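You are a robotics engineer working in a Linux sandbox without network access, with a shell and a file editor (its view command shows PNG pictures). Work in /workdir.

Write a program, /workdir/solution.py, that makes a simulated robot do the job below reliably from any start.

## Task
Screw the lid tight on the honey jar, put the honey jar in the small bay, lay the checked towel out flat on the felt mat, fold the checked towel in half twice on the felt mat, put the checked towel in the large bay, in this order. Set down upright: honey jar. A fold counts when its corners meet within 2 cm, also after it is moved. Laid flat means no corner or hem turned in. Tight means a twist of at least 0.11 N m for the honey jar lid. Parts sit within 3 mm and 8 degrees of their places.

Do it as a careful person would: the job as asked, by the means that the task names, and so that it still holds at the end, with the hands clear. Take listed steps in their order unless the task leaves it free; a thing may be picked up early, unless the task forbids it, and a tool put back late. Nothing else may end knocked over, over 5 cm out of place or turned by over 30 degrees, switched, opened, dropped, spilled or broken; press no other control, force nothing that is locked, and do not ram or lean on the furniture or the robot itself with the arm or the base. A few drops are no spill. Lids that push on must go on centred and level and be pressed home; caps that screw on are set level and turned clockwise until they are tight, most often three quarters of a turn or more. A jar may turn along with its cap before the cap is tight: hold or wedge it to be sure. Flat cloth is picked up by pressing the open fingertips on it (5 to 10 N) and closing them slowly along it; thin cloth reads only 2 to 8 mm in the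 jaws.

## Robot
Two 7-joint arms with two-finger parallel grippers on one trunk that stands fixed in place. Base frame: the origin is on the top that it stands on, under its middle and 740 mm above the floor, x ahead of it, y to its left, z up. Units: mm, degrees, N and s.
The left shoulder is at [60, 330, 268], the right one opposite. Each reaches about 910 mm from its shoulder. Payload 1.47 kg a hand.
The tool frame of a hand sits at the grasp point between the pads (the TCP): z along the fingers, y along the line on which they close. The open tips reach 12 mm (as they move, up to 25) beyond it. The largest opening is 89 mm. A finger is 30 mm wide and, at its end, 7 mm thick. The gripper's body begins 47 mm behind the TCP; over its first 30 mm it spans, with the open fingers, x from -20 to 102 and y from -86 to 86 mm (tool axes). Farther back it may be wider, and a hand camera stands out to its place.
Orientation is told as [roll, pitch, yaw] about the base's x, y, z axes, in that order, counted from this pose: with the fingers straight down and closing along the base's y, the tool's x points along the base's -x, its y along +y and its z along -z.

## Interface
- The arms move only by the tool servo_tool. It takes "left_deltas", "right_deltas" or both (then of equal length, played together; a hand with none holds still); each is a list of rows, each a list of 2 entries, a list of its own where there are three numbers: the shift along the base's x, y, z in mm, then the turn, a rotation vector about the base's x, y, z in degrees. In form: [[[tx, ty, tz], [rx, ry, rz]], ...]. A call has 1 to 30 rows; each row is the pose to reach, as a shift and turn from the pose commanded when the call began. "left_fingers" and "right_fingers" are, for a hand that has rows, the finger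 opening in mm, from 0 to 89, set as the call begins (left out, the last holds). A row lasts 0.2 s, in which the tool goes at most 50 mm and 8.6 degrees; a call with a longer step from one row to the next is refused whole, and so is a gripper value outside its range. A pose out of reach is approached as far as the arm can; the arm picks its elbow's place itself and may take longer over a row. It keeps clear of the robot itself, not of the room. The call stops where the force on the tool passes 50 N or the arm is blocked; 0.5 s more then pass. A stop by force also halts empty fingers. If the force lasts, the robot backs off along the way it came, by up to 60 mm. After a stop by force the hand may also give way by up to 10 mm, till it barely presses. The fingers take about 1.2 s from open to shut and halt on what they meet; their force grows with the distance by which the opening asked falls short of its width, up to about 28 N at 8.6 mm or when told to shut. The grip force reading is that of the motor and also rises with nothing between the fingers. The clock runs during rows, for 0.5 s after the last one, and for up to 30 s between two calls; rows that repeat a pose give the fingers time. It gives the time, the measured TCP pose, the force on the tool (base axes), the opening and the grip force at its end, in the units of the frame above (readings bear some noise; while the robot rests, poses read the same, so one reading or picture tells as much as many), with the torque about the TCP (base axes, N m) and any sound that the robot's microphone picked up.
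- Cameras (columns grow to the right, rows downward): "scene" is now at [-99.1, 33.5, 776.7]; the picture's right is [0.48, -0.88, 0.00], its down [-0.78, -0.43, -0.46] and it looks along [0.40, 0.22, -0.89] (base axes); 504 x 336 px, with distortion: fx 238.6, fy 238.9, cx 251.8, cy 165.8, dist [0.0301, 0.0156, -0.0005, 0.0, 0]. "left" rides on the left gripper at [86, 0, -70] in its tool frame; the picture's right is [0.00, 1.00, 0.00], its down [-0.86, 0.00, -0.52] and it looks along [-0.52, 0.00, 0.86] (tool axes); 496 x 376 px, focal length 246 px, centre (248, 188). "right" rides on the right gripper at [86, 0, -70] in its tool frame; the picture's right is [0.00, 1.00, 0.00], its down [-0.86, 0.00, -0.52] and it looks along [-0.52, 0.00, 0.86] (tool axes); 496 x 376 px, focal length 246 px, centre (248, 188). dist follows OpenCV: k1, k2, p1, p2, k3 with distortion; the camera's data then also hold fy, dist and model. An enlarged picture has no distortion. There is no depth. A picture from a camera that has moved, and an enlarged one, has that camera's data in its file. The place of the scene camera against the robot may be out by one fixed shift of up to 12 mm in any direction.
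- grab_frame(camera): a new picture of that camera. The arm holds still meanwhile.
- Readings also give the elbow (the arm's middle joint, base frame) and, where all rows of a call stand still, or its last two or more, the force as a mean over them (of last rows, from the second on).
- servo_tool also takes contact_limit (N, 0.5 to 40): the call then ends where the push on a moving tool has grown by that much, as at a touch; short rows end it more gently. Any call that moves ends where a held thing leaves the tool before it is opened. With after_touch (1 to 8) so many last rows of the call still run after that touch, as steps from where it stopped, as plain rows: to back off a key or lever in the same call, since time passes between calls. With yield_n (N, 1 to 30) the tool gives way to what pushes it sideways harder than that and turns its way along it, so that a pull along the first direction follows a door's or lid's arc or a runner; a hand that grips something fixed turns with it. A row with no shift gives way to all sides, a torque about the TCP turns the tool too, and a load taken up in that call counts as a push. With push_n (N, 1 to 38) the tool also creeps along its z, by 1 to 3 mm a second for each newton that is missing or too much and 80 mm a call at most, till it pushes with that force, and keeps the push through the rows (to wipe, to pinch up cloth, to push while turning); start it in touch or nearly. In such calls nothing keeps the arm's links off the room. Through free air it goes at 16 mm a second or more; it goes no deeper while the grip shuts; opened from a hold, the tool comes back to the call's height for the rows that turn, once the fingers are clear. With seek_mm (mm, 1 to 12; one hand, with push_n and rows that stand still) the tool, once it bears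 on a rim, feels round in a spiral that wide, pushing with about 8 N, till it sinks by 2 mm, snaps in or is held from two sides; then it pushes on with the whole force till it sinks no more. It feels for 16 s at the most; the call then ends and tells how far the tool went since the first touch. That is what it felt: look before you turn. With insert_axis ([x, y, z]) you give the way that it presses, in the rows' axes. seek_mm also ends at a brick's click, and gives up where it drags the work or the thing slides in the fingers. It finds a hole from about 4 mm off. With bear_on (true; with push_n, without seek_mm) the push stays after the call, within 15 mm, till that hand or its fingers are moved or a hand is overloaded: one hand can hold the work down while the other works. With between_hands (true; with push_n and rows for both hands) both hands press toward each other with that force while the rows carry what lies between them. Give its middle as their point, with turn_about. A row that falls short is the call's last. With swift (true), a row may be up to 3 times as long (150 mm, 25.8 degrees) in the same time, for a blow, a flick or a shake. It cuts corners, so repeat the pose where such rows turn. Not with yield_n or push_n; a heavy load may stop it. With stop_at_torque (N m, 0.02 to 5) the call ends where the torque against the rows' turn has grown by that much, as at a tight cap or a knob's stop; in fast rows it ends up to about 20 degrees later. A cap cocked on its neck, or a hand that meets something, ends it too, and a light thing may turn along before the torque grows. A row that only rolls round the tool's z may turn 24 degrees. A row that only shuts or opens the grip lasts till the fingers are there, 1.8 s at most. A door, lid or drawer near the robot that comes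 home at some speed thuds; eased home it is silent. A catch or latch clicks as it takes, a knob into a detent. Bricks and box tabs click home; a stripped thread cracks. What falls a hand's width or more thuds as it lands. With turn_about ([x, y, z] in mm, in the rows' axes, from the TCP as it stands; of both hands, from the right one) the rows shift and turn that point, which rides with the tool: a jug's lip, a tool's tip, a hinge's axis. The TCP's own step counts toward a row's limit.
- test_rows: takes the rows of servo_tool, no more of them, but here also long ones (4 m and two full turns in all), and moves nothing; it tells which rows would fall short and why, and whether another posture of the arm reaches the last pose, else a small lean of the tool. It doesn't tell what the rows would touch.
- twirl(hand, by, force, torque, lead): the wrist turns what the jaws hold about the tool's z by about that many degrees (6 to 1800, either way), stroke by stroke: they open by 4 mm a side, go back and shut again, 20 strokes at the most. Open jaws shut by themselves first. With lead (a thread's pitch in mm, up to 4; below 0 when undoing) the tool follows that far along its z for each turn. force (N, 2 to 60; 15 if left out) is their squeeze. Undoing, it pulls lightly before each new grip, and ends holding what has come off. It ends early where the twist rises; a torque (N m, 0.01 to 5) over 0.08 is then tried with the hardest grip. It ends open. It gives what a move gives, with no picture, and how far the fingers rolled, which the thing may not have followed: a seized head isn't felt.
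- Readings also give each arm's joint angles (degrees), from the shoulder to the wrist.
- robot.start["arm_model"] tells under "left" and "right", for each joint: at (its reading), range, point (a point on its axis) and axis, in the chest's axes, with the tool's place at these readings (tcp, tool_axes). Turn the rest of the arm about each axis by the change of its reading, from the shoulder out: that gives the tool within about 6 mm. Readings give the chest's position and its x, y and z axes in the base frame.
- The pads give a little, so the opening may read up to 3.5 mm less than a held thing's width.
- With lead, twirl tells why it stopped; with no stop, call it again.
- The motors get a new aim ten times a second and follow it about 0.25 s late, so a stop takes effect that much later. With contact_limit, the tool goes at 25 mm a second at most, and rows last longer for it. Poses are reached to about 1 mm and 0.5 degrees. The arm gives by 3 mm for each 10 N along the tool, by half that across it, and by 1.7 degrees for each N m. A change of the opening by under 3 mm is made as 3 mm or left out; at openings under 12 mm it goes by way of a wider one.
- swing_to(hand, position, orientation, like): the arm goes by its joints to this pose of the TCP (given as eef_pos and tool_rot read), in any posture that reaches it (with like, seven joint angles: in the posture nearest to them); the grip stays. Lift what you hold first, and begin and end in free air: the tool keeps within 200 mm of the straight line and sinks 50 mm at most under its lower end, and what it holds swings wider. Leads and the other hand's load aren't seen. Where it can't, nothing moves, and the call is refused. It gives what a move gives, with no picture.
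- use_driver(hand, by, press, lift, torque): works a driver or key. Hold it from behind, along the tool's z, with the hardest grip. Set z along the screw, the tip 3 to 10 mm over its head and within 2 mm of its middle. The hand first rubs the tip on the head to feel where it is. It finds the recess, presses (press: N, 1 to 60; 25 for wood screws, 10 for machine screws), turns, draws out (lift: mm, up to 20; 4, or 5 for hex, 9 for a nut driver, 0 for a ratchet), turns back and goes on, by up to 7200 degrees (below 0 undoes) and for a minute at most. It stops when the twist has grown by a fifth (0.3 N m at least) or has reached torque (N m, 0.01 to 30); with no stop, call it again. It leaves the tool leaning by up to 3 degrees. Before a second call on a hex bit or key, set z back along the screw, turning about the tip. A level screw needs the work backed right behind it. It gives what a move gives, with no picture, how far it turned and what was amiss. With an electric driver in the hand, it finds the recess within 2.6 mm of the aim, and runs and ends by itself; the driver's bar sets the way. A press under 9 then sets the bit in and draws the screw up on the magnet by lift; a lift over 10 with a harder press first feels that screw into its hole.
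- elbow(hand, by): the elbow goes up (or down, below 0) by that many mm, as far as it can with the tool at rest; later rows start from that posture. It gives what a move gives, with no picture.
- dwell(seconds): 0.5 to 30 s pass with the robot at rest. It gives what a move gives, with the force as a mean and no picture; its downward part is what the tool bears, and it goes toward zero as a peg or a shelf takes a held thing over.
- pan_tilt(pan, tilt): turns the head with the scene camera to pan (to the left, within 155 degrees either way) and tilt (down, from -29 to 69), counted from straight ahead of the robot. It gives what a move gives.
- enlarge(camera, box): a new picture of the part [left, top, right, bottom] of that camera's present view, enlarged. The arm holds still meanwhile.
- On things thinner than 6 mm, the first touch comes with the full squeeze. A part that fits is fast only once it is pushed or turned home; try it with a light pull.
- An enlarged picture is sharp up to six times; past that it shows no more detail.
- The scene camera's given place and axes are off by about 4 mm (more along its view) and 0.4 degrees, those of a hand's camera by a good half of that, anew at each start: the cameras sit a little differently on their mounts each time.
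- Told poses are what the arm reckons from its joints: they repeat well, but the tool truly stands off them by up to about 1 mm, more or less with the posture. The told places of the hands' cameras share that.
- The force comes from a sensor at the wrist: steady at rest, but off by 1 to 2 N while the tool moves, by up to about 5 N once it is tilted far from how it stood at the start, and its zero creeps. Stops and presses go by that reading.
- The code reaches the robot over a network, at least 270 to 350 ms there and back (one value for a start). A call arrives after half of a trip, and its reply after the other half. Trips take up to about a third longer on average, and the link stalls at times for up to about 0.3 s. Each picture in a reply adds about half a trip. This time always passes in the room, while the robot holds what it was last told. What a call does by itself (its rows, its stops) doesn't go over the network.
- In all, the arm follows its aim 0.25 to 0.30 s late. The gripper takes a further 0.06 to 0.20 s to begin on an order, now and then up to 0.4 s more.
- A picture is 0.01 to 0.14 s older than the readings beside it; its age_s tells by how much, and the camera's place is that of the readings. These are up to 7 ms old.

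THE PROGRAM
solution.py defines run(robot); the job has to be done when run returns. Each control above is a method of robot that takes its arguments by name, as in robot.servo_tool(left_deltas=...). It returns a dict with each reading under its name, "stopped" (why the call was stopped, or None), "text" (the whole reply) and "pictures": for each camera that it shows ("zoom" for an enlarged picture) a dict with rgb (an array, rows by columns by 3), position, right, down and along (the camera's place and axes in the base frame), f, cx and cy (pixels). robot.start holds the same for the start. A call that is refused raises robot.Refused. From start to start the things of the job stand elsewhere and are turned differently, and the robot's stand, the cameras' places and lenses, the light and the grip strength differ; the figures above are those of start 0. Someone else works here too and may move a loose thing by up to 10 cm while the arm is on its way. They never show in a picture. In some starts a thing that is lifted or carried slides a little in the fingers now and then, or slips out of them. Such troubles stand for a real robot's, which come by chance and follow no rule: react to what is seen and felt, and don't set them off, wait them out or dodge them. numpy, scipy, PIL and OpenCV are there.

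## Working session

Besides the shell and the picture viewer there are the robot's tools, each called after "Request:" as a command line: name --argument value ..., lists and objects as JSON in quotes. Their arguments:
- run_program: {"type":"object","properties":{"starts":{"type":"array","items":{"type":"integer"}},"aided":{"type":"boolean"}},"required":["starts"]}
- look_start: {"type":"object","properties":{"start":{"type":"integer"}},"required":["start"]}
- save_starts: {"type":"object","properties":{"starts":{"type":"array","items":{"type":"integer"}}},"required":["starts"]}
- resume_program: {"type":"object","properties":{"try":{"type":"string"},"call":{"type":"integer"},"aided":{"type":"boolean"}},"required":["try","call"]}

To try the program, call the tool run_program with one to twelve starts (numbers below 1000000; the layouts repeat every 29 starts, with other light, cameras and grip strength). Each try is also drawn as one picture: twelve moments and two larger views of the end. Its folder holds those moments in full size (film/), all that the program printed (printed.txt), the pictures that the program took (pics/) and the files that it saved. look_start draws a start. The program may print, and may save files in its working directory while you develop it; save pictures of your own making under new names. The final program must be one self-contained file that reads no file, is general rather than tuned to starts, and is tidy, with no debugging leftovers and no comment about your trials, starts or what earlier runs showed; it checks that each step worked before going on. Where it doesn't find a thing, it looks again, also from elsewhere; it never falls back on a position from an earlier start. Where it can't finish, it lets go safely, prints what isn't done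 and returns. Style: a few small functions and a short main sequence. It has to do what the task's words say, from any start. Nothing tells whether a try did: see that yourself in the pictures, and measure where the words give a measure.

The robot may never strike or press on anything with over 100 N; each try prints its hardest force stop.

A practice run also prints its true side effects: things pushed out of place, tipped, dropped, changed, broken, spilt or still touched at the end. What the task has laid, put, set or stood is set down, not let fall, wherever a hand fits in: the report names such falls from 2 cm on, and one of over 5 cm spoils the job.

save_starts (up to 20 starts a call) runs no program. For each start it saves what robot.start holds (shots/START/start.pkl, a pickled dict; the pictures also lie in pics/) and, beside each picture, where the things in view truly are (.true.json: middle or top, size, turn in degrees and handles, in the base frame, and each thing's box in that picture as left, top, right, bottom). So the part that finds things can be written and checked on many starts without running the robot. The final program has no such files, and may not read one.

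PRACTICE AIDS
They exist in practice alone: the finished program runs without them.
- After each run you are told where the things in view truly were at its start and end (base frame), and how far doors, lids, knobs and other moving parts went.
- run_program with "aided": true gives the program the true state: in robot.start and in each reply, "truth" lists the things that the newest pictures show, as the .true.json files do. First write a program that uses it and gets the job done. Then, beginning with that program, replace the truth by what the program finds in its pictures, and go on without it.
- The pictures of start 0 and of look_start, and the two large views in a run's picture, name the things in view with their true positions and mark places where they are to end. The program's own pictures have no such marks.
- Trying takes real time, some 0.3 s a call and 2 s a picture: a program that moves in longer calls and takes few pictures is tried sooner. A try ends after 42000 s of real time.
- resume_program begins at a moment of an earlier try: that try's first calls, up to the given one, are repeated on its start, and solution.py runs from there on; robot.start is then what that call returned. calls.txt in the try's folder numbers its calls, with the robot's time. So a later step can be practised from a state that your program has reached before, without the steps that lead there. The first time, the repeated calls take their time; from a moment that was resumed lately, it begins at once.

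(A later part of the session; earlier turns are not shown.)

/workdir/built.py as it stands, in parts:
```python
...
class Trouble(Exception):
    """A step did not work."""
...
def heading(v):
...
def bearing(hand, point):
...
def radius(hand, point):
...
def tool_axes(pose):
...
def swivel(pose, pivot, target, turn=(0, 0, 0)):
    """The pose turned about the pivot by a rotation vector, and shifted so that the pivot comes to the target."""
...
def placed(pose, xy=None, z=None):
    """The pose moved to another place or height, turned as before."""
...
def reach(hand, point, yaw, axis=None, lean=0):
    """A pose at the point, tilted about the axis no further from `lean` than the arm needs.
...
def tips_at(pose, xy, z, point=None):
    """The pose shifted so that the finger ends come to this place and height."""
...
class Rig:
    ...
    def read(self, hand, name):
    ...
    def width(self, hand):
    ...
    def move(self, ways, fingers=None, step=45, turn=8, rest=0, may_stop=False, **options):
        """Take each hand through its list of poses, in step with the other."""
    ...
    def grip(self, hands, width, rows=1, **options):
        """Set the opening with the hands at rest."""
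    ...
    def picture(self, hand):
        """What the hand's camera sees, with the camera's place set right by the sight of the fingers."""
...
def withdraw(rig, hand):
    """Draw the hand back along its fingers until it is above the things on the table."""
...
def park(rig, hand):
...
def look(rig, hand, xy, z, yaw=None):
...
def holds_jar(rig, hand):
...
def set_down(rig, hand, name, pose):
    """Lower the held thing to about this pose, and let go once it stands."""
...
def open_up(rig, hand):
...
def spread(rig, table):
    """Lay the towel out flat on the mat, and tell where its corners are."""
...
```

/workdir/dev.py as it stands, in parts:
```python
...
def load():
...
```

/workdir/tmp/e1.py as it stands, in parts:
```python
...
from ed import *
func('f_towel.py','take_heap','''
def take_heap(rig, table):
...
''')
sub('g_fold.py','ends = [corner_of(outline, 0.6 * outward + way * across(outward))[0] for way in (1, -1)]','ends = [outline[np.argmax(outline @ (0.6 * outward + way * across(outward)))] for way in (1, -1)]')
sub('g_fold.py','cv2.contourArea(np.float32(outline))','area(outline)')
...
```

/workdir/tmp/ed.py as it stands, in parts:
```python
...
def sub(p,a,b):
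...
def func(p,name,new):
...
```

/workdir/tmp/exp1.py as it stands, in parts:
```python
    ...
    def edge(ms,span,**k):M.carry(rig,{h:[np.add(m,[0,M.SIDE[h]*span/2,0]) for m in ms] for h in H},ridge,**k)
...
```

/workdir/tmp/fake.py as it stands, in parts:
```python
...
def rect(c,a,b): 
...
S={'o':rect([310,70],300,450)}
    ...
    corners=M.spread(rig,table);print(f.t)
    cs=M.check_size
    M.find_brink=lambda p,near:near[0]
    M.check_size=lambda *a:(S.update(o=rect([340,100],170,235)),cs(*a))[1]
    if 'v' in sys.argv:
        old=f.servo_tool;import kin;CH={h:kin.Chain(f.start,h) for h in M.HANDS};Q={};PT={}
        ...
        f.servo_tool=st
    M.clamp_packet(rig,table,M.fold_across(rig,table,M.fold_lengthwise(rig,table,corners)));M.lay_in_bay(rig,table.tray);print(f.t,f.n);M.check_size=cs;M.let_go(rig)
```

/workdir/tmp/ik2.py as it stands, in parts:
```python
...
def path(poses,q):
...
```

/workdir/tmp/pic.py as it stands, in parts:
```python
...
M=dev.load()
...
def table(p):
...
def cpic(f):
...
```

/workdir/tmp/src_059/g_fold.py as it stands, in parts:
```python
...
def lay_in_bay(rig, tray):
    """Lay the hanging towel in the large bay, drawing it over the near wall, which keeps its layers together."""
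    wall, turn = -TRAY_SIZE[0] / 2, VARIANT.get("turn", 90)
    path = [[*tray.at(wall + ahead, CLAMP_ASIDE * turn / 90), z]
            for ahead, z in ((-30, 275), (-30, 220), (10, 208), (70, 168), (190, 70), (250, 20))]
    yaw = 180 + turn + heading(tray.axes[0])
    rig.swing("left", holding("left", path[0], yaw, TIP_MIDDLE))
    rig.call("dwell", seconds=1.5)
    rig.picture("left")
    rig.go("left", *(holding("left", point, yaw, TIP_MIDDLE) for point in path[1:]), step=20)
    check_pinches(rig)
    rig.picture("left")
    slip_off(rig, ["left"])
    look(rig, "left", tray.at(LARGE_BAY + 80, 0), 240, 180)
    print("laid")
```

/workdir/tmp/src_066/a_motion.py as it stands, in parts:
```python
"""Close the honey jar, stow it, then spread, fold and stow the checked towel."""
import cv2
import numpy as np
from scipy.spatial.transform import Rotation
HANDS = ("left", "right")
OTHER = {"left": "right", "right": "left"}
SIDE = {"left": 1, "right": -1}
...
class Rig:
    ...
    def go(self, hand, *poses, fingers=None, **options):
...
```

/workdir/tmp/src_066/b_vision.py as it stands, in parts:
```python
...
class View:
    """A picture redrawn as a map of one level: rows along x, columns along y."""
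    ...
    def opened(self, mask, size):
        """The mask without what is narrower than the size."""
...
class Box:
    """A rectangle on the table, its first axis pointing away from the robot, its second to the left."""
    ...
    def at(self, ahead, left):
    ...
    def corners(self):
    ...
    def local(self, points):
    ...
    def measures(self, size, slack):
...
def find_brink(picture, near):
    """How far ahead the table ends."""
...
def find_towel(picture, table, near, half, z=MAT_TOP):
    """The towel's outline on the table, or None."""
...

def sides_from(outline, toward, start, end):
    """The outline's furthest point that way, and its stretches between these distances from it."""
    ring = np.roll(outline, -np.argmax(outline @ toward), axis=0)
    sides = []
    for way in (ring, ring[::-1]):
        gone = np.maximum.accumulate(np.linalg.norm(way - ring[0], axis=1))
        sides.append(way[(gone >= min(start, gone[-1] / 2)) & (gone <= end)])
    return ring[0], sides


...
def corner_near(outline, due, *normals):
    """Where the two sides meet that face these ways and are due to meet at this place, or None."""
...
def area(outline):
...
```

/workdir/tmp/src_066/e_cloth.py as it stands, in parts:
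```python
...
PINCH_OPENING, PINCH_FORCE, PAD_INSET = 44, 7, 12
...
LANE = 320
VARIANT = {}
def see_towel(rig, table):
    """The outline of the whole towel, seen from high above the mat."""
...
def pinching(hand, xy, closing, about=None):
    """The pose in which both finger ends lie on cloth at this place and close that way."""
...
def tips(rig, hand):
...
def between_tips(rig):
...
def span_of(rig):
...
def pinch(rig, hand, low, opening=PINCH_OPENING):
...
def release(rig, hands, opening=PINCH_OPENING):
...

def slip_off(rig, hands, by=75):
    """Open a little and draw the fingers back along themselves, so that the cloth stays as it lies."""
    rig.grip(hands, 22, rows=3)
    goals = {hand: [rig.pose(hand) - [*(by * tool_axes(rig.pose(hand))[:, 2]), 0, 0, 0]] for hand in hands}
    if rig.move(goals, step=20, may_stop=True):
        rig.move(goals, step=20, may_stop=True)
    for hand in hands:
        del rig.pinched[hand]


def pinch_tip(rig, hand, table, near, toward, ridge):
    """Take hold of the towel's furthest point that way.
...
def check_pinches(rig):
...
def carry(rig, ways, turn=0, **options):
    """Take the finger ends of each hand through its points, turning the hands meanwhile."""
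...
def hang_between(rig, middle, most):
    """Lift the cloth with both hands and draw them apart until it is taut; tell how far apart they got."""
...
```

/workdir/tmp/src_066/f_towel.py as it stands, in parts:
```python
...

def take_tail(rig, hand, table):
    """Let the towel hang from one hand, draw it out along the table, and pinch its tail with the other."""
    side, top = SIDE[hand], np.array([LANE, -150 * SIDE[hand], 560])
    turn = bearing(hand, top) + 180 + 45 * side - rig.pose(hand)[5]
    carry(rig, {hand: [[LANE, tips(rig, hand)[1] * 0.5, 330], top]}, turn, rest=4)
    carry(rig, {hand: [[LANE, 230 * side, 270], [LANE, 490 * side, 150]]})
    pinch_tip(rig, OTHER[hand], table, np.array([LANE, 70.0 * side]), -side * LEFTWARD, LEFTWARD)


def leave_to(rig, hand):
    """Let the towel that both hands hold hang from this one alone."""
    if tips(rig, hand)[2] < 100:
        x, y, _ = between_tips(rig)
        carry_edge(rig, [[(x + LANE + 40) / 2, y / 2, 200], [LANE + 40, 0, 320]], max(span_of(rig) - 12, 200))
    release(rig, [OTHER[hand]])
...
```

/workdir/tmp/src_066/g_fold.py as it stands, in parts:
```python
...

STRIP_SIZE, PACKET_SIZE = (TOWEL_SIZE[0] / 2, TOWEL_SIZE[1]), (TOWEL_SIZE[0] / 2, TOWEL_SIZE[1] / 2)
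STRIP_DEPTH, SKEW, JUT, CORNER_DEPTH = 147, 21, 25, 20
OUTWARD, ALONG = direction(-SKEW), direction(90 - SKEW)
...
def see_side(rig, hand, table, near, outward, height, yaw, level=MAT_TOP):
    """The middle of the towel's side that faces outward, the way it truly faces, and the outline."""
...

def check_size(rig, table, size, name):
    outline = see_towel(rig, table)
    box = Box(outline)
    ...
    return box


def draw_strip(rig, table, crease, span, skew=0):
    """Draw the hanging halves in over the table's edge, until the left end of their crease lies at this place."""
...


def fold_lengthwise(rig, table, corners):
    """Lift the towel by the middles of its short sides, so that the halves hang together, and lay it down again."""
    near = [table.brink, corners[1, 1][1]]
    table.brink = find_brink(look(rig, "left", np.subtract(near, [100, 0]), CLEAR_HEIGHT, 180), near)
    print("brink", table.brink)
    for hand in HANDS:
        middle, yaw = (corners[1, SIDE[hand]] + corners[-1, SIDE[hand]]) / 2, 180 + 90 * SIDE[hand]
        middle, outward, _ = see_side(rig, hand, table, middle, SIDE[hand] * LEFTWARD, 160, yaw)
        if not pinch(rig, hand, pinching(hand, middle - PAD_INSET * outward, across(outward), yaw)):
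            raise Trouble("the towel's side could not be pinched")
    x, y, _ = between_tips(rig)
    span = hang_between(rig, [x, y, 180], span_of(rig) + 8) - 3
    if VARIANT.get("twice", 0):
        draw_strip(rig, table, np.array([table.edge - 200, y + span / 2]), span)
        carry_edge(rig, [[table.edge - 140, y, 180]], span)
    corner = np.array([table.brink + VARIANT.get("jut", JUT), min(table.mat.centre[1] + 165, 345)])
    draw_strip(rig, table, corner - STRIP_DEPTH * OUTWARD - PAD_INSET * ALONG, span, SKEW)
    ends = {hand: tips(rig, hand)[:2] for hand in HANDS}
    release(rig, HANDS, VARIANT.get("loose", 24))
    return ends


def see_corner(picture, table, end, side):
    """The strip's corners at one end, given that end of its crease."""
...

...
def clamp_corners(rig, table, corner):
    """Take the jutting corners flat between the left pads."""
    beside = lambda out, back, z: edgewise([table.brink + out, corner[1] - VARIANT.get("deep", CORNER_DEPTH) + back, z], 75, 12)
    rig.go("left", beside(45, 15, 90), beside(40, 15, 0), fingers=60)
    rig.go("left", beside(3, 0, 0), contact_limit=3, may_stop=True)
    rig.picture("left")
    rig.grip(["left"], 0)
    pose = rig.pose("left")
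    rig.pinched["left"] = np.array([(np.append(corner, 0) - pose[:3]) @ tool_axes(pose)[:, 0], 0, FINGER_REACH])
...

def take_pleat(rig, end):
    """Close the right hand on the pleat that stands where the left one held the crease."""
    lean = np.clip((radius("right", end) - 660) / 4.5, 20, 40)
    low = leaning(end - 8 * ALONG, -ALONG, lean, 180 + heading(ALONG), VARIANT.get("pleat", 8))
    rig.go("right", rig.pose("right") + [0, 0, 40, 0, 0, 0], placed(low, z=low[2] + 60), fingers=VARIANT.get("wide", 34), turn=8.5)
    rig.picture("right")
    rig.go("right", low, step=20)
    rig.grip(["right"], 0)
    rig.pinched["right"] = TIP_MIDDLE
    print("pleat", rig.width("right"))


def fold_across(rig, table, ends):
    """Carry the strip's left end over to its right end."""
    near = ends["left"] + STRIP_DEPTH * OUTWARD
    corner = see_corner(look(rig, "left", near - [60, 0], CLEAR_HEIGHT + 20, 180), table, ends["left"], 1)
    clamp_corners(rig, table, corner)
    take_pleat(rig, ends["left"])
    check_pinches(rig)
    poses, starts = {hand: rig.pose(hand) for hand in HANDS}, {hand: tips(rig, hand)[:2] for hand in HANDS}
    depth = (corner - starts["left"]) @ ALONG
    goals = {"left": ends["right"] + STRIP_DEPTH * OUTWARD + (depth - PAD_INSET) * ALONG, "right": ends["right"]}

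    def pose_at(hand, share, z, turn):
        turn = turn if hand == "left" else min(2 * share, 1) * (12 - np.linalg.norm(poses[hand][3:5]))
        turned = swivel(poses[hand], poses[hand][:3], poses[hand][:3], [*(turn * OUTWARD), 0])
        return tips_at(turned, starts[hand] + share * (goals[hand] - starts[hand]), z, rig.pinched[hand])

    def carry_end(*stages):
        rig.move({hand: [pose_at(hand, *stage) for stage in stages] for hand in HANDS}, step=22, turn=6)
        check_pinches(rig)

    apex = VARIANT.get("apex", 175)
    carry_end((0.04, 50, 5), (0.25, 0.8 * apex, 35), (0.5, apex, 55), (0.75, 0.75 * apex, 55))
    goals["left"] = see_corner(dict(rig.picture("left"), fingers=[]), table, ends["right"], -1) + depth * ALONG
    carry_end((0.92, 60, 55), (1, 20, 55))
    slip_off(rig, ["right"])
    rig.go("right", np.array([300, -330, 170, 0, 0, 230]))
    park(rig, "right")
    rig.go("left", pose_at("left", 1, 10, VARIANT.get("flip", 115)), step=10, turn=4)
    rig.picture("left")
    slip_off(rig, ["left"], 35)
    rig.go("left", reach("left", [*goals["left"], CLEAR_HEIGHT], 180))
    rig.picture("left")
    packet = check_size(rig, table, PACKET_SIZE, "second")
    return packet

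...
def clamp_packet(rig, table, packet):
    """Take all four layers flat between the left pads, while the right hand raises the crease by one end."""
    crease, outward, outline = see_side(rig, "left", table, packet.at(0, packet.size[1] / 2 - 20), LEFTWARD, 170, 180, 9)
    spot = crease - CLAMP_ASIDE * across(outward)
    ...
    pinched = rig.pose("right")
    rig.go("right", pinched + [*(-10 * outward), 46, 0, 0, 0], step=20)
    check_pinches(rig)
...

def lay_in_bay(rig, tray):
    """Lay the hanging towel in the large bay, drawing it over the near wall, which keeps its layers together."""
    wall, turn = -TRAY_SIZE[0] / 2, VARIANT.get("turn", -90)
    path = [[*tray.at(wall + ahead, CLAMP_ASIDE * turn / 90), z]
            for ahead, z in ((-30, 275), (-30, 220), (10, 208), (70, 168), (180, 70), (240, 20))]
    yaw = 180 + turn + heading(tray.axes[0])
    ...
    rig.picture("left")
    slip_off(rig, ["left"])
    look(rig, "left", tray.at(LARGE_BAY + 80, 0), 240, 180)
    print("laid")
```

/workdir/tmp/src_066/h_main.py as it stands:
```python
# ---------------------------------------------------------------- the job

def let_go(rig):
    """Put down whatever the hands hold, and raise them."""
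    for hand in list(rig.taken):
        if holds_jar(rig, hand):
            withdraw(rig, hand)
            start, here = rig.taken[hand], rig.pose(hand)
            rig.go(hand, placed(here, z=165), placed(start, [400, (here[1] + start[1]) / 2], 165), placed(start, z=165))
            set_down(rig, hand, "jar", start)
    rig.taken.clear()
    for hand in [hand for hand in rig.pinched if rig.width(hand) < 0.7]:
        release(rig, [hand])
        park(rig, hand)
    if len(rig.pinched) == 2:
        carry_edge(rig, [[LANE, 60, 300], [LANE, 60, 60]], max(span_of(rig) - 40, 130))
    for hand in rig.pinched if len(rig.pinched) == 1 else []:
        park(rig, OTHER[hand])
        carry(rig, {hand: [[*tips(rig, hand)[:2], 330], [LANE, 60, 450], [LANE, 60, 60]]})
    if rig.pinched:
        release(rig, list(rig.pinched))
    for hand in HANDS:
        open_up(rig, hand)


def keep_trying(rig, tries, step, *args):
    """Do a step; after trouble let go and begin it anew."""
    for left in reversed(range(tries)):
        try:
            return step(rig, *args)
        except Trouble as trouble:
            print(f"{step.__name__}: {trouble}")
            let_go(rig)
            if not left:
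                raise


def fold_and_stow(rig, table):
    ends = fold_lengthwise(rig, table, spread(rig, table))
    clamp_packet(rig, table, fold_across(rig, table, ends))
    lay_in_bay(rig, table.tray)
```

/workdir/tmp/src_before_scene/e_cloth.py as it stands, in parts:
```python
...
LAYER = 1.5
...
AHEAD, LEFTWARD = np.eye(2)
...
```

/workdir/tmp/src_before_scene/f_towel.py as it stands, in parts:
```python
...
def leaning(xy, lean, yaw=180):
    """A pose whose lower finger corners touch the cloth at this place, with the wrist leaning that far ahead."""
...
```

```bash
cd /workdir && python3 - <<'E'
import sys;sys.path.insert(0,'tmp')
from ed import *
sub('g_fold.py','STRIP_DEPTH, SKEW, JUT, CORNER_DEPTH = 147, 21, 25, 20','STRIP_DEPTH, SKEW, JUT, CORNER_DEPTH = 147, 21, 24, 17')
func('g_fold.py','check_size','''
def check_packet(outline, place):
    if outline is None:
        raise Trouble(f"the folded towel is not seen {place}")
    box = Box(outline)
    print("packet", place, box.centre, box.size, area(outline) / box.size.prod())
    if not box.measures(np.add(PACKET_SIZE, 11), VARIANT.get("slack", 19)):
        raise Trouble(f"the towel is not folded evenly {place}")
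    return box
''')
sub('g_fold.py','STRIP_SIZE, PACKET_SIZE = (TOWEL_SIZE[0] / 2, TOWEL_SIZE[1]), (TOWEL_SIZE[0] / 2, TOWEL_SIZE[1] / 2)','PACKET_SIZE = np.divide(TOWEL_SIZE, 2)')
func('g_fold.py','draw_strip','''
def draw_strip(rig, table, crease, span):
    """Draw the hanging halves in over the table's edge, askew, until the left end of their crease lies at this place."""
    ways = lambda *stages: {hand: [[*(xy - (hand == "right") * span * ALONG), z] for xy, z in stages] for hand in HANDS}
    beyond = crease + OUTWARD * (table.brink + 20 + span * ALONG[0] - crease[0]) / OUTWARD[0]
    carry(rig, ways((beyond, 180), (beyond, 50)), heading(ALONG) - heading(tips(rig, "left") - tips(rig, "right")))
    carry(rig, ways((crease + 70 * OUTWARD, 30), (crease, MAT_TOP + 5)), step=25)
''')
func('g_fold.py','fold_lengthwise','''
def fold_lengthwise(rig, table, corners):
    """Lift the towel by the middles of its short sides, so that the halves hang together, and lay it down again.

    Its left corners then jut over the table's edge. Tell where the ends of the crease lie.
    """
    near = [table.brink, corners[1, 1][1]]
    table.brink = find_brink(look(rig, "left", np.subtract(near, [100, 0]), CLEAR_HEIGHT, 180), near)
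    print("brink", table.brink)
    for hand in HANDS:
        middle, yaw = (corners[1, SIDE[hand]] + corners[-1, SIDE[hand]]) / 2, 180 + 90 * SIDE[hand]
        middle, outward, _ = see_side(rig, hand, table, middle, SIDE[hand] * LEFTWARD, 160, yaw)
        if not pinch(rig, hand, pinching(hand, middle - PAD_INSET * outward, across(outward), yaw)):
            raise Trouble("the towel's side could not be pinched")
    x, y, _ = between_tips(rig)
    span = hang_between(rig, [x, y, 180], span_of(rig) + 8) - 3
    x = table.brink + VARIANT.get("jut", JUT) - STRIP_DEPTH * OUTWARD[0] - PAD_INSET * ALONG[0]
    furthest = SHOULDER["right"][1] + np.sqrt(CREASE_REACH**2 - (x - SHOULDER["right"][0]) ** 2)
    draw_strip(rig, table, np.array([x, min(table.mat.centre[1] + 235, furthest)]), span)
    ends = {hand: tips(rig, hand)[:2] for hand in HANDS}
    release(rig, HANDS, 24)
    return ends
''')
sub('g_fold.py','CORNER_DEPTH = 147, 21, 24, 17','CORNER_DEPTH, CREASE_REACH = 147, 21, 24, 17, 812')
func('g_fold.py','see_corner','''
def strip_corner(ends, hand):
    """Where the strip's two corners at that hand's end are due."""
    return ends[hand] + STRIP_DEPTH * OUTWARD + SIDE[hand] * PAD_INSET * ALONG


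def see_right_corner(picture, table, due):
    outline = find_towel(dict(picture, fingers=[]), table, due - 40 * (OUTWARD - ALONG), 130, MAT_TOP + 2)
    seen = None if outline is None else corner_near(outline, due, OUTWARD, -ALONG)
    print("corner", due, seen)
    return due if seen is None else seen
''')
sub('g_fold.py','''    rig.go("left", beside(45, 15, 90), beside(40, 15, 0), fingers=60)
''','''    rig.go("left", placed(rig.pose("left"), z=CLEAR_HEIGHT), reach("left", [table.brink - 30, corner[1] + 15, 170], 180), fingers=60)
    rig.go("left", beside(45, 15, 90), beside(40, 15, 0))
''')
sub('g_fold.py','''    rig.picture("left")
    rig.grip(["left"], 0)
    pose = rig.pose("left")''','''    rig.grip(["left"], 0)
    pose = rig.pose("left")''')
func('g_fold.py','take_pleat','''
def take_pleat(rig, end):
    """Pinch the crease with the right hand where the left one held it."""
    lean = np.clip((radius("right", end) - 700) / 4.5, 12, 30)
    low = leaning(end - 8 * ALONG + VARIANT.get("onto", 4) * OUTWARD, -ALONG, lean, 180 + heading(ALONG))
    low[3:5] -= 3 * ALONG
    rig.go("right", rig.pose("right") + [0, 0, 40, 0, 0, 0], placed(low, z=low[2] + 75), turn=8.5)
    if not any(pinch(rig, "right", low, opening) for opening in (VARIANT.get("wide", 48), 62)):
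        raise Trouble("the towel's crease could not be pinched")
    print("pleat", rig.width("right"), rig.read("right", "force"))
''')
func('g_fold.py','fold_across','''
def fold_across(rig, table, ends):
    """Carry the strip's left end over to its right end."""
    clamp_corners(rig, table, strip_corner(ends, "left"))
    take_pleat(rig, ends["left"])
    check_pinches(rig)
    poses, starts = {hand: rig.pose(hand) for hand in HANDS}, {hand: tips(rig, hand)[:2] for hand in HANDS}
    mirrored = {hand: np.array([1, -1]) * ([OUTWARD, ALONG] @ (starts[hand] - strip_corner(ends, "left"))) for hand in HANDS}

    def pose_at(hand, corner, share, z, turn):
        goal = corner + (mirrored[hand] * [0.98, 1] + [0, VARIANT.get("spare", 8)]) @ [OUTWARD, ALONG]
        turn = turn if hand == "left" else min(2 * share, 1) * (VARIANT.get("rlean", 20) - np.linalg.norm(poses[hand][3:5]))
        turned = swivel(poses[hand], poses[hand][:3], poses[hand][:3], [*(turn * OUTWARD), 0])
        return tips_at(turned, starts[hand] + share * (goal - starts[hand]), z, rig.pinched[hand])

    def carry_end(corner, *stages):
        rig.move({hand: [pose_at(hand, corner, *stage) for stage in stages] for hand in HANDS}, step=22, turn=6)
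        check_pinches(rig)

    corner = strip_corner(ends, "right")
    carry_end(corner, (0.04, 50, 5), (0.25, 135, 35), (0.5, 170, 55), (0.75, 125, 55))
    corner = see_right_corner(rig.picture("left"), table, corner)
    carry_end(corner, (0.92, 60, 55), (1, VARIANT.get("low", 16), 55))
    slip_off(rig, "right")
    rig.go("right", np.array([300, -330, 170, 0, 0, 230]))
    park(rig, "right")
    rig.go("left", pose_at("left", corner, 1, 19, VARIANT.get("flip", 118)), step=10, turn=4)
    rig.picture("left")
    slip_off(rig, "left", VARIANT.get("gap", 15), np.append(45 * OUTWARD, 0), VARIANT.get("pace", 10))
    rig.picture("left")
    rig.go("left", rig.pose("left") + [0, 0, 50, 0, 0, 0], reach("left", [*corner, CLEAR_HEIGHT], 180))
    rig.picture("left")
    return check_packet(see_towel(rig, table), "on the mat")
''')
func('e_cloth.py','slip_off','''
def slip_off(rig, hand, opening=22, shift=None, step=20):
    """Open a little and slide the fingers off the cloth, back along themselves unless told otherwise."""
    rig.grip([hand], opening, rows=3)
    pose = rig.pose(hand)
    goal = pose + [*(-75 * tool_axes(pose)[:, 2] if shift is None else shift), 0, 0, 0]
    if rig.go(hand, goal, step=step, may_stop=True):
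        rig.go(hand, goal, step=step, may_stop=True)
    del rig.pinched[hand]
''')
s=open('src/e_cloth.py').read()
import re
s=re.sub(r'def shift_pair\(.*?\n\n\n','',s,flags=re.S);open('src/e_cloth.py','w').write(s)
s=open('src/b_vision.py').read()
s=re.sub(r'def cloth_ahead\(.*?\n\n\n','',s,flags=re.S)
s=s.replace('def sides_from(','''def find_in_bay(picture, tray):
    """The outline of the cloth in the large bay, or None."""
    view = View(picture, tray.at(LARGE_BAY, 0), 220, TRAY_FLOOR + 4 * LAYER)
    along, across = np.moveaxis(tray.local(view.xy), -1, 0)
    inside = (np.abs(along - LARGE_BAY) < 152) & (np.abs(across) < TRAY_SIZE[1] / 2 - 4)
    outline = view.outline(view.opened(view.seen & inside & (view.blue > -0.22) & (view.red > -0.06), 5))
    return outline if outline is not None and area(outline) > 4000 else None


def sides_from(''')
open('src/b_vision.py','w').write(s)
sub('g_fold.py','slip_off(rig, ["right"])','slip_off(rig, "right")')
sub('g_fold.py','''see_side(rig, "left", table, packet.at(0, packet.size[1] / 2 - 20), LEFTWARD, 170, 180, 9)''','''see_side(rig, "left", table, packet.centre + 90 * ALONG, ALONG, 170, 180, 9)''')
sub('g_fold.py','[*(-10 * outward), 46, 0, 0, 0]','[*(-VARIANT.get("raise", 46) / 4 * outward), VARIANT.get("raise", 46), 0, 0, 0]')
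sub('g_fold.py','VARIANT.get("turn", -90)','VARIANT.get("turn", 90)')
sub('g_fold.py','''    slip_off(rig, ["left"])
    look(rig, "left", tray.at(LARGE_BAY + 80, 0), 240, 180)
    print("laid")''','''    slip_off(rig, "left")
    check_packet(see_bay(rig, tray), "in the large bay")''')
sub('g_fold.py','def lay_in_bay(','''def see_bay(rig, tray):
    return find_in_bay(look(rig, "left", tray.at(LARGE_BAY + 80, 0), 240, 180), tray)


def lay_in_bay(''')
func('f_towel.py','take_tail','''
def take_tail(rig, hand, table):
    """Let the towel hang from one hand, draw it out along the table, and pinch its tail with the other."""
    side, top = SIDE[hand], np.array([LANE, -150 * SIDE[hand], 560])
    for short in (0, 230):
        turn = bearing(hand, top) + 180 + 45 * side - rig.pose(hand)[5]
        carry(rig, {hand: [[LANE, tips(rig, hand)[1] * 0.5, 330], top]}, turn, rest=4)
        carry(rig, {hand: [[LANE, (230 - 0.8 * short) * side, 270 - short / 3], [LANE, (490 - short) * side, 150 - short / 3]]})
        try:
            return pinch_tip(rig, OTHER[hand], table, np.array([LANE, 70.0 * side]), -side * LEFTWARD, LEFTWARD)
        except Trouble:
            park(rig, OTHER[hand])
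    raise Trouble("the towel's tail could not be taken")
''')
E
python3 - <<'E'
import sys;sys.path.insert(0,'/workdir/tmp')
import os;os.chdir('/workdir')
from pic import *
ims=[]
for f in ['runs/064_start30/my/238_left.png','runs/064_start36/my/243_left.png','runs/064_start42/my/245_left.png','runs/066_start36/my/163_left.png']:
    p=cpic(f);T=table(p);t=p['truth']
    tr=[v for k,v in t.items() if 'tray' in k][0];print(tr.get('top',tr.get('centre')),tr['yaw'],T.tray.centre)
    o=M.find_in_bay(p,T.tray);b=M.Box(o);print(b.centre,b.size,M.area(o)/b.size.prod(),np.round(t['checked towel']['own_corners']).tolist())
    v=M.View(p,T.tray.at(M.LARGE_BAY,0),220,12);im=np.uint8(v.rgb).copy()
    for q in o:im[int(q[0]-v.origin[0]),int(q[1]-v.origin[1])]=(0,0,255)
    ims.append(im[::-1,::-1])
cv2.imwrite('tmp/m.png',np.hstack(ims)[...,::-1])
E
grep -h '>>> second' runs/06[3-6]*/log.txt
```

```text
[275.0, 535.0, 20.0] -90.0 [275. 535.]
[256.  530.5] [236. 167.] 0.9085430833248757 [[148.0, 616.0, 7.0], [154.0, 574.0, 7.0], [142.0, 592.0, 7.0], [138.0, 605.0, 7.0]]
[275.0, 535.0, 20.0] -90.0 [275. 535.]
[255.  540.5] [242. 167.] 0.9257064383629435 [[160.0, 459.0, 7.0], [160.0, 461.0, 18.0], [145.0, 468.0, 9.0], [146.0, 478.0, 7.0]]
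[275.0, 535.0, 20.0] -90.0 [275. 535.]
[259.1 531.5] [232.  166.4] 0.9507552843224466 [[154.0, 612.0, 12.0], [160.0, 618.0, 7.0], [147.0, 615.0, 11.0], [146.0, 610.0, 12.0]]
[275.0, 535.0, 20.0] -90.0 [275. 535.]
[247.8 531.1] [201.  170.3] 0.9171269072028525 [[155.0, 616.0, 7.0], [211.0, 623.0, 8.0], [206.0, 626.0, 10.0], [171.0, 620.0, 7.0]]
>>> second [392.1 103.4] [179.6 244.1] 0.9464152663004715
>>> second [334.7 100.1] [183.9 250.6] 0.9176800018970372
>>> second [341.4  99.4] [179.9 251.5] 0.9303090008348072
>>> second [322.9  91.3] [204.  265.4] 0.7893419879588888
>>> second [340.4 105.5] [174.3 245.2] 0.9489871071476328
>>> second [383.   96.9] [184.7 258.1] 0.9119892709186347
>>> second [396.1 105.6] [178.7 246.2] 0.9373068099667078
>>> second [376.9 140.5] [183.2 228. ] 0.8547167958036055
>>> second [403.2 107.6] [179.5 241.6] 0.9412856807810128
>>> second [377.2 129.8] [191.5 202.6] 0.8818421011488556
>>> second [327.7 107.1] [183.7 244.8] 0.905419221777747
>>> second [393.4  99.9] [235.9 256. ] 0.8347841435331675
>>> second [350.2 147.3] [182.3 210.6] 0.9187407010880717
>>> second [378.5 112.8] [222.2 241.3] 0.8387070922566083
>>> second [399.1 154.4] [191.6 190.6] 0.9022750520721764
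>>> second [333.5 -67. ] [182.3 267.1] 0.8738853987313848
>>> second [394.8   2.6] [193.2 220.5] 0.8801234322399573
>>> second [337.3 -52.2] [182.5 230.2] 0.9180252705524845
>>> second [386.7   8.5] [174.2 217.5] 0.9468110256127199
>>> second [401.2 -53.8] [189.2 238.1] 0.8660371208934969
```

View /workdir/tmp/m.png

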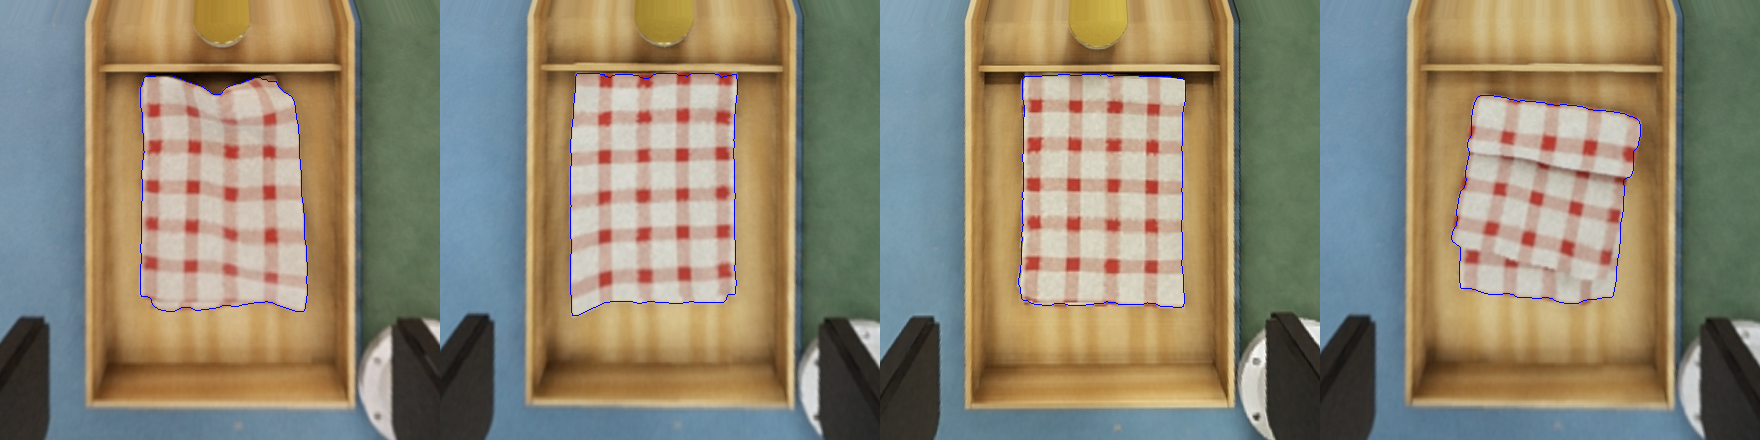

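```bash
cd /workdir && python3 - <<'E'
import sys;sys.path.insert(0,'tmp')
from ed import *
sub('g_fold.py','(180, 70), (240, 20))]','(170, 72), (224, 20))]')
open('src/h_main.py','w').write('''# ---------------------------------------------------------------- the job

def put_jar_back(rig, hand):
    withdraw(rig, hand)
    start, here = rig.taken[hand], rig.pose(hand)
    rig.go(hand, placed(here, z=165), placed(start, [400, (here[1] + start[1]) / 2], 165), placed(start, z=165))
    set_down(rig, hand, "jar", start)


def put_towel_back(rig):
    """Leave the towel to one hand, which lowers it on the mat."""
    for hand in sorted(rig.pinched, key=rig.width):
        if len(rig.pinched) == 2 or rig.width(hand) < 0.7:
            release(rig, [hand])
            park(rig, hand)
    for hand in list(rig.pinched):
        park(rig, OTHER[hand])
        carry(rig, {hand: [[*tips(rig, hand)[:2], 330], [LANE, 200 * SIDE[hand], 450], [LANE, 60, 250], [LANE, 60 - 100 * SIDE[hand], 40]]})
        release(rig, [hand])


def let_go(rig):
    """Put down whatever the hands hold, and raise them."""
    with suppress(Trouble):
        for hand in [hand for hand in rig.taken if holds_jar(rig, hand)]:
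            put_jar_back(rig, hand)
        put_towel_back(rig)
    rig.pinched.clear()
    for hand in HANDS:
        with suppress(Trouble):
            open_up(rig, hand)


def keep_trying(rig, tries, step, *args):
    """Do a step; after trouble let go and begin it anew."""
    for left in reversed(range(tries)):
        try:
            return step(rig, *args)
        except Trouble as trouble:
            print(f"{step.__name__}: {trouble}")
            let_go(rig)
            if not left:
                raise


def fold_and_stow(rig, table):
    ends = fold_lengthwise(rig, table, spread(rig, table))
    clamp_packet(rig, table, fold_across(rig, table, ends))
    lay_in_bay(rig, table.tray)
''')
sub('a_motion.py','import cv2\n','from contextlib import suppress\n\nimport cv2\n')
s=open('tmp/fake.py').read()
s=s.replace("    cs=M.check_size\n","").replace("    M.check_size=lambda *a:(S.update(o=rect([340,100],170,235)),cs(*a))[1]\n","""    Rm=np.array([M.OUTWARD,M.ALONG]);sr=M.see_right_corner
    def src(p,t,due):S['o']=rect([0,0],170,235)@Rm+due-82*M.OUTWARD+115*M.ALONG;M.VARIANT['slack']=99;return due
    M.see_right_corner=src;M.find_in_bay=lambda *a:S['o']
""").replace("M.check_size=cs;","")
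open('tmp/fake.py','w').write(s)
E
for m in 265,110 315,260; do echo $m; MAT=$m python3 tmp/fake.py v 2>&1 | tail -62 | cut -c1-200 | grep -v '^side\|^span' | awk 'NR>6' | head -44; done
```

```text
265,110
274 l[407 345  32   0   0 249]q[ -2   2   0 154   0  24  67]e0 r[249 -67  32   0   0  69]q[ 54  -2   1 159   0  23 165]e0 d427
275 l[407 345  32   0   0 249]q[ -2   2   0 154   0  24  67]e0 r[249 -67  32   0   0  69]q[ 54  -2   1 159   0  23 165]e0 d427
277 l[407 345  78   0   0 249]q[ -2  -7   0 153   0  34  67]e0 r[249 -67  78   0   0  69]q[ 54 -11   1 158   0  34 165]e0 d427
280 l[495 319 170   0   0 180]q[  2  -2   0 130   0  53   2]e0 d458
283 l[585 322   6 -73  16 168]q[-24  66   2  73  52  98 -56]e0 d529
284 l[548 307   6 -73  16 168]q[-24  59   2  86  52  94 -61]e0 d531
286 l[548 307   6 -73  16 168]q[-24  59   2  86  52  94 -61]e0 d531
corners [549.  303.5] 4 [ 2.   0.  24.5]
291 r[412 345 107  11  -8 249]q[62 60  3 49 -5 58 -4]e0 d159
292 r[412 345 107  11  -8 249]q[62 60  3 49 -5 58 -4]e0 d159
294 r[412 345  32  11  -8 249]q[61 66  3 51 -5 50 -4]e0 d190
295 r[412 345  32  11  -8 249]q[61 66  3 51 -5 50 -4]e0 d190
296 r[412 345  32  11  -8 249]q[61 66  3 51 -5 50 -4]e0 d190
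298 r[412 345  46  11  -8 249]q[61 65  3 51 -5 51 -4]e0 d184
pleat 4 [ 0.   0.  -2.2]
303 l[430   2 150 -22  -1 163]q[ 33   3   4 132  29  34  -3]e0 r[296  38 153  17 -10 249]q[ 55 -11   2 149   4  22 -15]e0 d152
305 l[393 -95  41 -22  -1 163]q[ 47  23   5 126  39  17  -2]e0 r[258 -63  44  17 -10 249]q[ 66  -4   2 165  71  -3 -72]e0 d156
307 r[258 -63  44  17 -10 249]q[ 66  -4   2 165  71  -3 -72]e0 d156
309 r[245 -85 115  17 -10 249]q[ 49 -35   6 175  15  20 -28]e0 d156
311 r[ 300 -330  170    0    0  230]q[ -3 -46   3 164   3  62 -52]e0 d303
315 r[ 340 -580  250    0    0  138]q[-44 -19   2 132   1  67  -1]e0 d491
319 l[ 384 -118   39   37  -24  158]q[ 67  50   2  80 -37  81  62]e0 d365
321 l[ 384 -118   39   37  -24  158]q[ 67  50   2  80 -37  81  62]e0 d365
323 l[ 426 -134   39   37  -24  158]q[ 64  57   2  68 -38  84  57]e0 d365
325 l[ 382 -131  140    0    0  180]q[ 53  23   2 102  -1  55  56]e0 d410
330 l[405  70 410   0   0 180]q[36 -7  1 94  0 92 37]e0 d523
packet on the mat [347.    6.2] [170. 235.] 0.9999999708650867
336 l[424 165 134 -49  19 159]q[  0   9   0 131  50  73 -52]e0 d640
341 r[295 134 108  -8 -21 339]q[-95 -50 159  69 173 -64  96]e0 d155
342 r[320 134 108  -8 -21 339]q[-98 -52 160  65 173 -65  93]e0 d141
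344 r[320 134  33  -8 -21 339]q[-98 -58 161  67 173 -57  96]e0 d192
345 r[320 134  33  -8 -21 339]q[-98 -58 161  67 173 -57  96]e0 d192
346 r[320 134  33  -8 -21 339]q[-98 -58 161  67 173 -57  96]e0 d192
348 r[320 134  47  -8 -21 339]q[-98 -57 161  67 173 -59  96]e0 d183
349 r[316 123  93  -8 -21 339]q[-98 -50 161  71 171 -61  95]e0 d160
350 l[410 127  57 -49  19 159]q[  6  19   1 134  59  63 -60]e0 d120
352 l[387  69  50 -49  19 159]q[ 16  19   1 136  68  58 -59]e0 d89
354 r[320 134  52  -8 -21 339]q[-98 -57 161  67 173 -59  96]e0 d108
355 r[320 134  52  -8 -21 339]q[-98 -57 161  67 173 -59  96]e0 d108
357 r[293 144 121  -8 -21 339]q[-96 -52 161  63 172 -68  96]e0 d86
359 r[263  -6 171  -8 -21 339]q[-89 -16 161 111 160 -56 105]e0 d190
363 r[ 340 -580  250    0    0  138]q[-100   58  105  107  125  -93 -125]e0 d772
365 l[387  69  50 -49  19 159]q[ 16  19   1 136  68  58 -59]e0 d772
clamp 4
315,260
278 l[457 378  32   0   0 249]q[ -7   9   0 144   0  27  62]e0 r[299 -34  32   0   0  69]q[ 51   6   0 147   0  26 162]e0 d422
279 l[457 378  32   0   0 249]q[ -7   9   0 144   0  27  62]e0 r[299 -34  32   0   0  69]q[ 51   6   0 147   0  26 162]e0 d422
281 l[457 378  78   0   0 249]q[ -7   2   0 143   0  35  62]e0 r[299 -34  78   0   0  69]q[ 51  -1   0 146   0  35 162]e0 d421
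284 l[545 352 170   0   0 180]q[ -3   7   0 119   0  54  -3]e0 d448
287 l[635 355   6 -73  16 168]q[-25  83   3  42  53 108 -45]e0 d490
288 l[598 340   6 -73  16 168]q[-25  70   3  65  51 101 -53]e0 d496
290 l[598 340   6 -73  16 168]q[-25  70   3  65  51 101 -53]e0 d496
corners [599.  336.6] 4 [ 2.   0.  24.5]
295 r[460 372 108  22 -12 249]q[59 64  3 46 -2 44 -8]e0 d168
296 r[460 372 108  22 -12 249]q[59 64  3 46 -2 44 -8]e0 d168
298 r[460 372  33  22 -12 249]q[59 71  3 46 -3 38 -8]e0 d196
299 r[460 372  33  22 -12 249]q[59 71  3 46 -3 38 -8]e0 d196
300 r[460 372  33  22 -12 249]q[59 71  3 46 -3 38 -8]e0 d196
302 r[460 372  47  22 -12 249]q[59 70  3 46 -3 39 -8]e0 d190
pleat 4 [ 0.   0.  -2.2]
307 l[480  35 150 -22  -1 163]q[ 26   7   4 126  29  38  -9]e0 r[347  74 153  17 -10 249]q[ 52   0   3 138   6  22 -20]e0 d147
309 l[443 -62  41 -22  -1 163]q[ 39  25   5 123  38  21  -8]e0 r[310 -26  44  17 -10 249]q[ 56   4   4 156  55   0 -65]e0 d150
311 r[310 -26  44  17 -10 249]q[ 56   4   4 156  55   0 -65]e0 d150
313 r[297 -48 115  17 -10 249]q[ 46 -18   5 164  19  15 -35]e0 d150
315 r[ 300 -330  170    0    0  230]q[ -4 -46   3 164   3  62 -52]e0 d352
319 r[ 340 -580  250    0    0  138]q[-44 -19   2 132   1  67  -1]e0 d521
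324 l[434 -85  39  37 -24 158]q[ 61  48   2  84 -40  77  60]e0 d403
325 l[434 -85  39  37 -24 158]q[ 61  48   2  84 -40  77  60]e0 d403
327 l[ 476 -101   39   37  -24  158]q[ 59  55   2  71 -41  80  55]e0 d398
330 l[432 -98 140   0   0 180]q[ 47  23   2 101  -1  56  50]e0 d456
334 l[455 220 410   0   0 180]q[ 15 -11   1  99   0  92  15]e0 d613
packet on the mat [397.   39.2] [170. 235.] 0.9999998880377163
340 l[474 198 134 -49  19 159]q[ -5  17   1 120  47  77 -51]e0 d660
345 r[345 167 108  -8 -21 339]q[-106  -68  164   34  173  -78   90]e0 d137
346 r[370 167 108  -8 -21 339]q[-111  -74  173   23  165  -82   90]e4 d131
348 r[370 167  33  -8 -21 339]q[-111  -80  173   23  164  -76   92]e1 d183
349 r[370 167  33  -8 -21 339]q[-111  -80  173   23  164  -76   92]e1 d183
351 r[370 167  33  -8 -21 339]q[-111  -80  173   23  164  -76   92]e1 d183
352 r[370 167  47  -8 -21 339]q[-111  -79  173   23  164  -77   92]e1 d171
353 r[366 156  93  -8 -21 339]q[-110  -66  173   40  164  -74   93]e0 d146
355 l[460 160  57 -49  19 159]q[  1  25   1 123  53  67 -58]e0 d102
357 l[437 102  50 -49  19 159]q[  9  24   1 127  60  62 -57]e0 d72
358 r[370 167  52  -8 -21 339]q[-111  -79  173   23  165  -78   92]e1 d93
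360 r[370 167  52  -8 -21 339]q[-111  -79  173   23  165  -78   92]e1 d93
361 r[343 177 121  -8 -21 339]q[-109  -72  173   23  165  -84   92]e4 d68
363 r[313  27 171  -8 -21 339]q[-106  -24  173   98  158  -59  101]e0 d169
368 r[ 340 -580  250    0    0  138]q[-100   58  105  107  125  -93 -125]e0 d812
369 l[437 102  50 -49  19 159]q[  9  24   1 127  60  62 -57]e0 d812
clamp 4
```

```bash
cd /workdir && sed -i 's/VARIANT.get("rlean", 20)/12/' src/g_fold.py && python3 - <<'E'
import json,glob
for s in range(29):
    f=glob.glob(f'shots/{s}/**/*scene*.true.json',recursive=True)+glob.glob(f'shots/{s}/**/*.true.json',recursive=True)
    T={}
    for g in f:
        j=json.load(open(g));j=j['things'] if isinstance(j,dict) and 'things' in j else j
        for t in j:T[t['name']]=t
    print(s,{k[-7:]:[round(x) for x in (t.get('centre') or t.get('top'))[:2]] for k,t in T.items() if 'jar' in k or 'mat' in k})
E
```

```text
0 {'ney jar': [308, -256], 'jar lid': [220, -149], 'elt mat': [265, 210]}
1 {'ney jar': [455, -221], 'jar lid': [311, -265], 'elt mat': [265, 110]}
2 {'ney jar': [203, -225], 'jar lid': [373, -234], 'elt mat': [265, 110]}
3 {'ney jar': [442, -174], 'jar lid': [188, -174], 'elt mat': [315, 160]}
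4 {'ney jar': [177, -198], 'jar lid': [354, -243], 'elt mat': [315, 160]}
5 {'ney jar': [412, -234], 'jar lid': [390, -146], 'elt mat': [315, 160]}
6 {'ney jar': [435, -250], 'jar lid': [167, -214], 'elt mat': [315, 160]}
7 {'ney jar': [369, -211], 'jar lid': [178, -250], 'elt mat': [265, 110]}
8 {'ney jar': [231, -226], 'jar lid': [335, -233], 'elt mat': [265, 110]}
9 {'ney jar': [185, -224], 'jar lid': [430, -226], 'elt mat': [315, 160]}
10 {'ney jar': [233, -311], 'jar lid': [242, -209], 'elt mat': [265, 110]}
11 {'ney jar': [330, -217], 'jar lid': [196, -219], 'elt mat': [315, 160]}
12 {'ney jar': [387, -280], 'jar lid': [132, -240], 'elt mat': [265, 110]}
13 {'ney jar': [424, -225], 'jar lid': [230, -272], 'elt mat': [265, 110]}
14 {'ney jar': [337, -204], 'jar lid': [251, -172], 'elt mat': [315, 160]}
15 {'ney jar': [161, -212], 'jar lid': [347, -220], 'elt mat': [315, 160]}
16 {'ney jar': [323, -274], 'jar lid': [96, -224], 'elt mat': [215, 110]}
17 {'ney jar': [342, -207], 'jar lid': [232, -289], 'elt mat': [265, 110]}
18 {'ney jar': [448, -187], 'jar lid': [249, -250], 'elt mat': [315, 160]}
19 {'ney jar': [324, -243], 'jar lid': [142, -227], 'elt mat': [315, 160]}
20 {'ney jar': [362, -256], 'jar lid': [268, -283], 'elt mat': [315, 110]}
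21 {'ney jar': [207, -347], 'jar lid': [275, -238], 'elt mat': [215, 110]}
22 {'ney jar': [299, -147], 'jar lid': [187, -107]}
23 {'ney jar': [218, -140], 'jar lid': [417, -165], 'elt mat': [265, 210]}
24 {'ney jar': [316, -204], 'jar lid': [239, -219], 'elt mat': [265, 160]}
25 {'ney jar': [333, -352], 'jar lid': [227, -238], 'elt mat': [265, 110]}
26 {'ney jar': [386, -314], 'jar lid': [141, -236]}
27 {'ney jar': [133, -249], 'jar lid': [255, -190], 'elt mat': [315, 160]}
28 {'ney jar': [389, -268], 'jar lid': [239, -265], 'elt mat': [265, 110]}
```

```bash
cd /workdir && python3 - <<'E'
import json
S=[31,33,38,39,44,50,41,29,54,48,49,51];V={}
for i,s in enumerate(S):
    V[s]=dict(slack=60,spare=[5,11][i%2],flip=[112,122][i//2%2],gap=[14,20][i//4%2],pace=[8,25][i//3%2],**{'raise':[46,60][(i//2+i)%2]},openings=[[32,44,56],[40,48,56]][i//6])
json.dump(dict(minutes=66,variants=V,tries=2),open('tmp/batch.json','w'))
E
MAT=215,110 python3 tmp/fake.py | tail -3; cp tmp/batch.py solution.py; cp -r src tmp/src_067
```

```text
clamp 4
packet in the large bay [297.    6.2] [170. 235.] 0.9999998818806548
385.6000000000004 195
```

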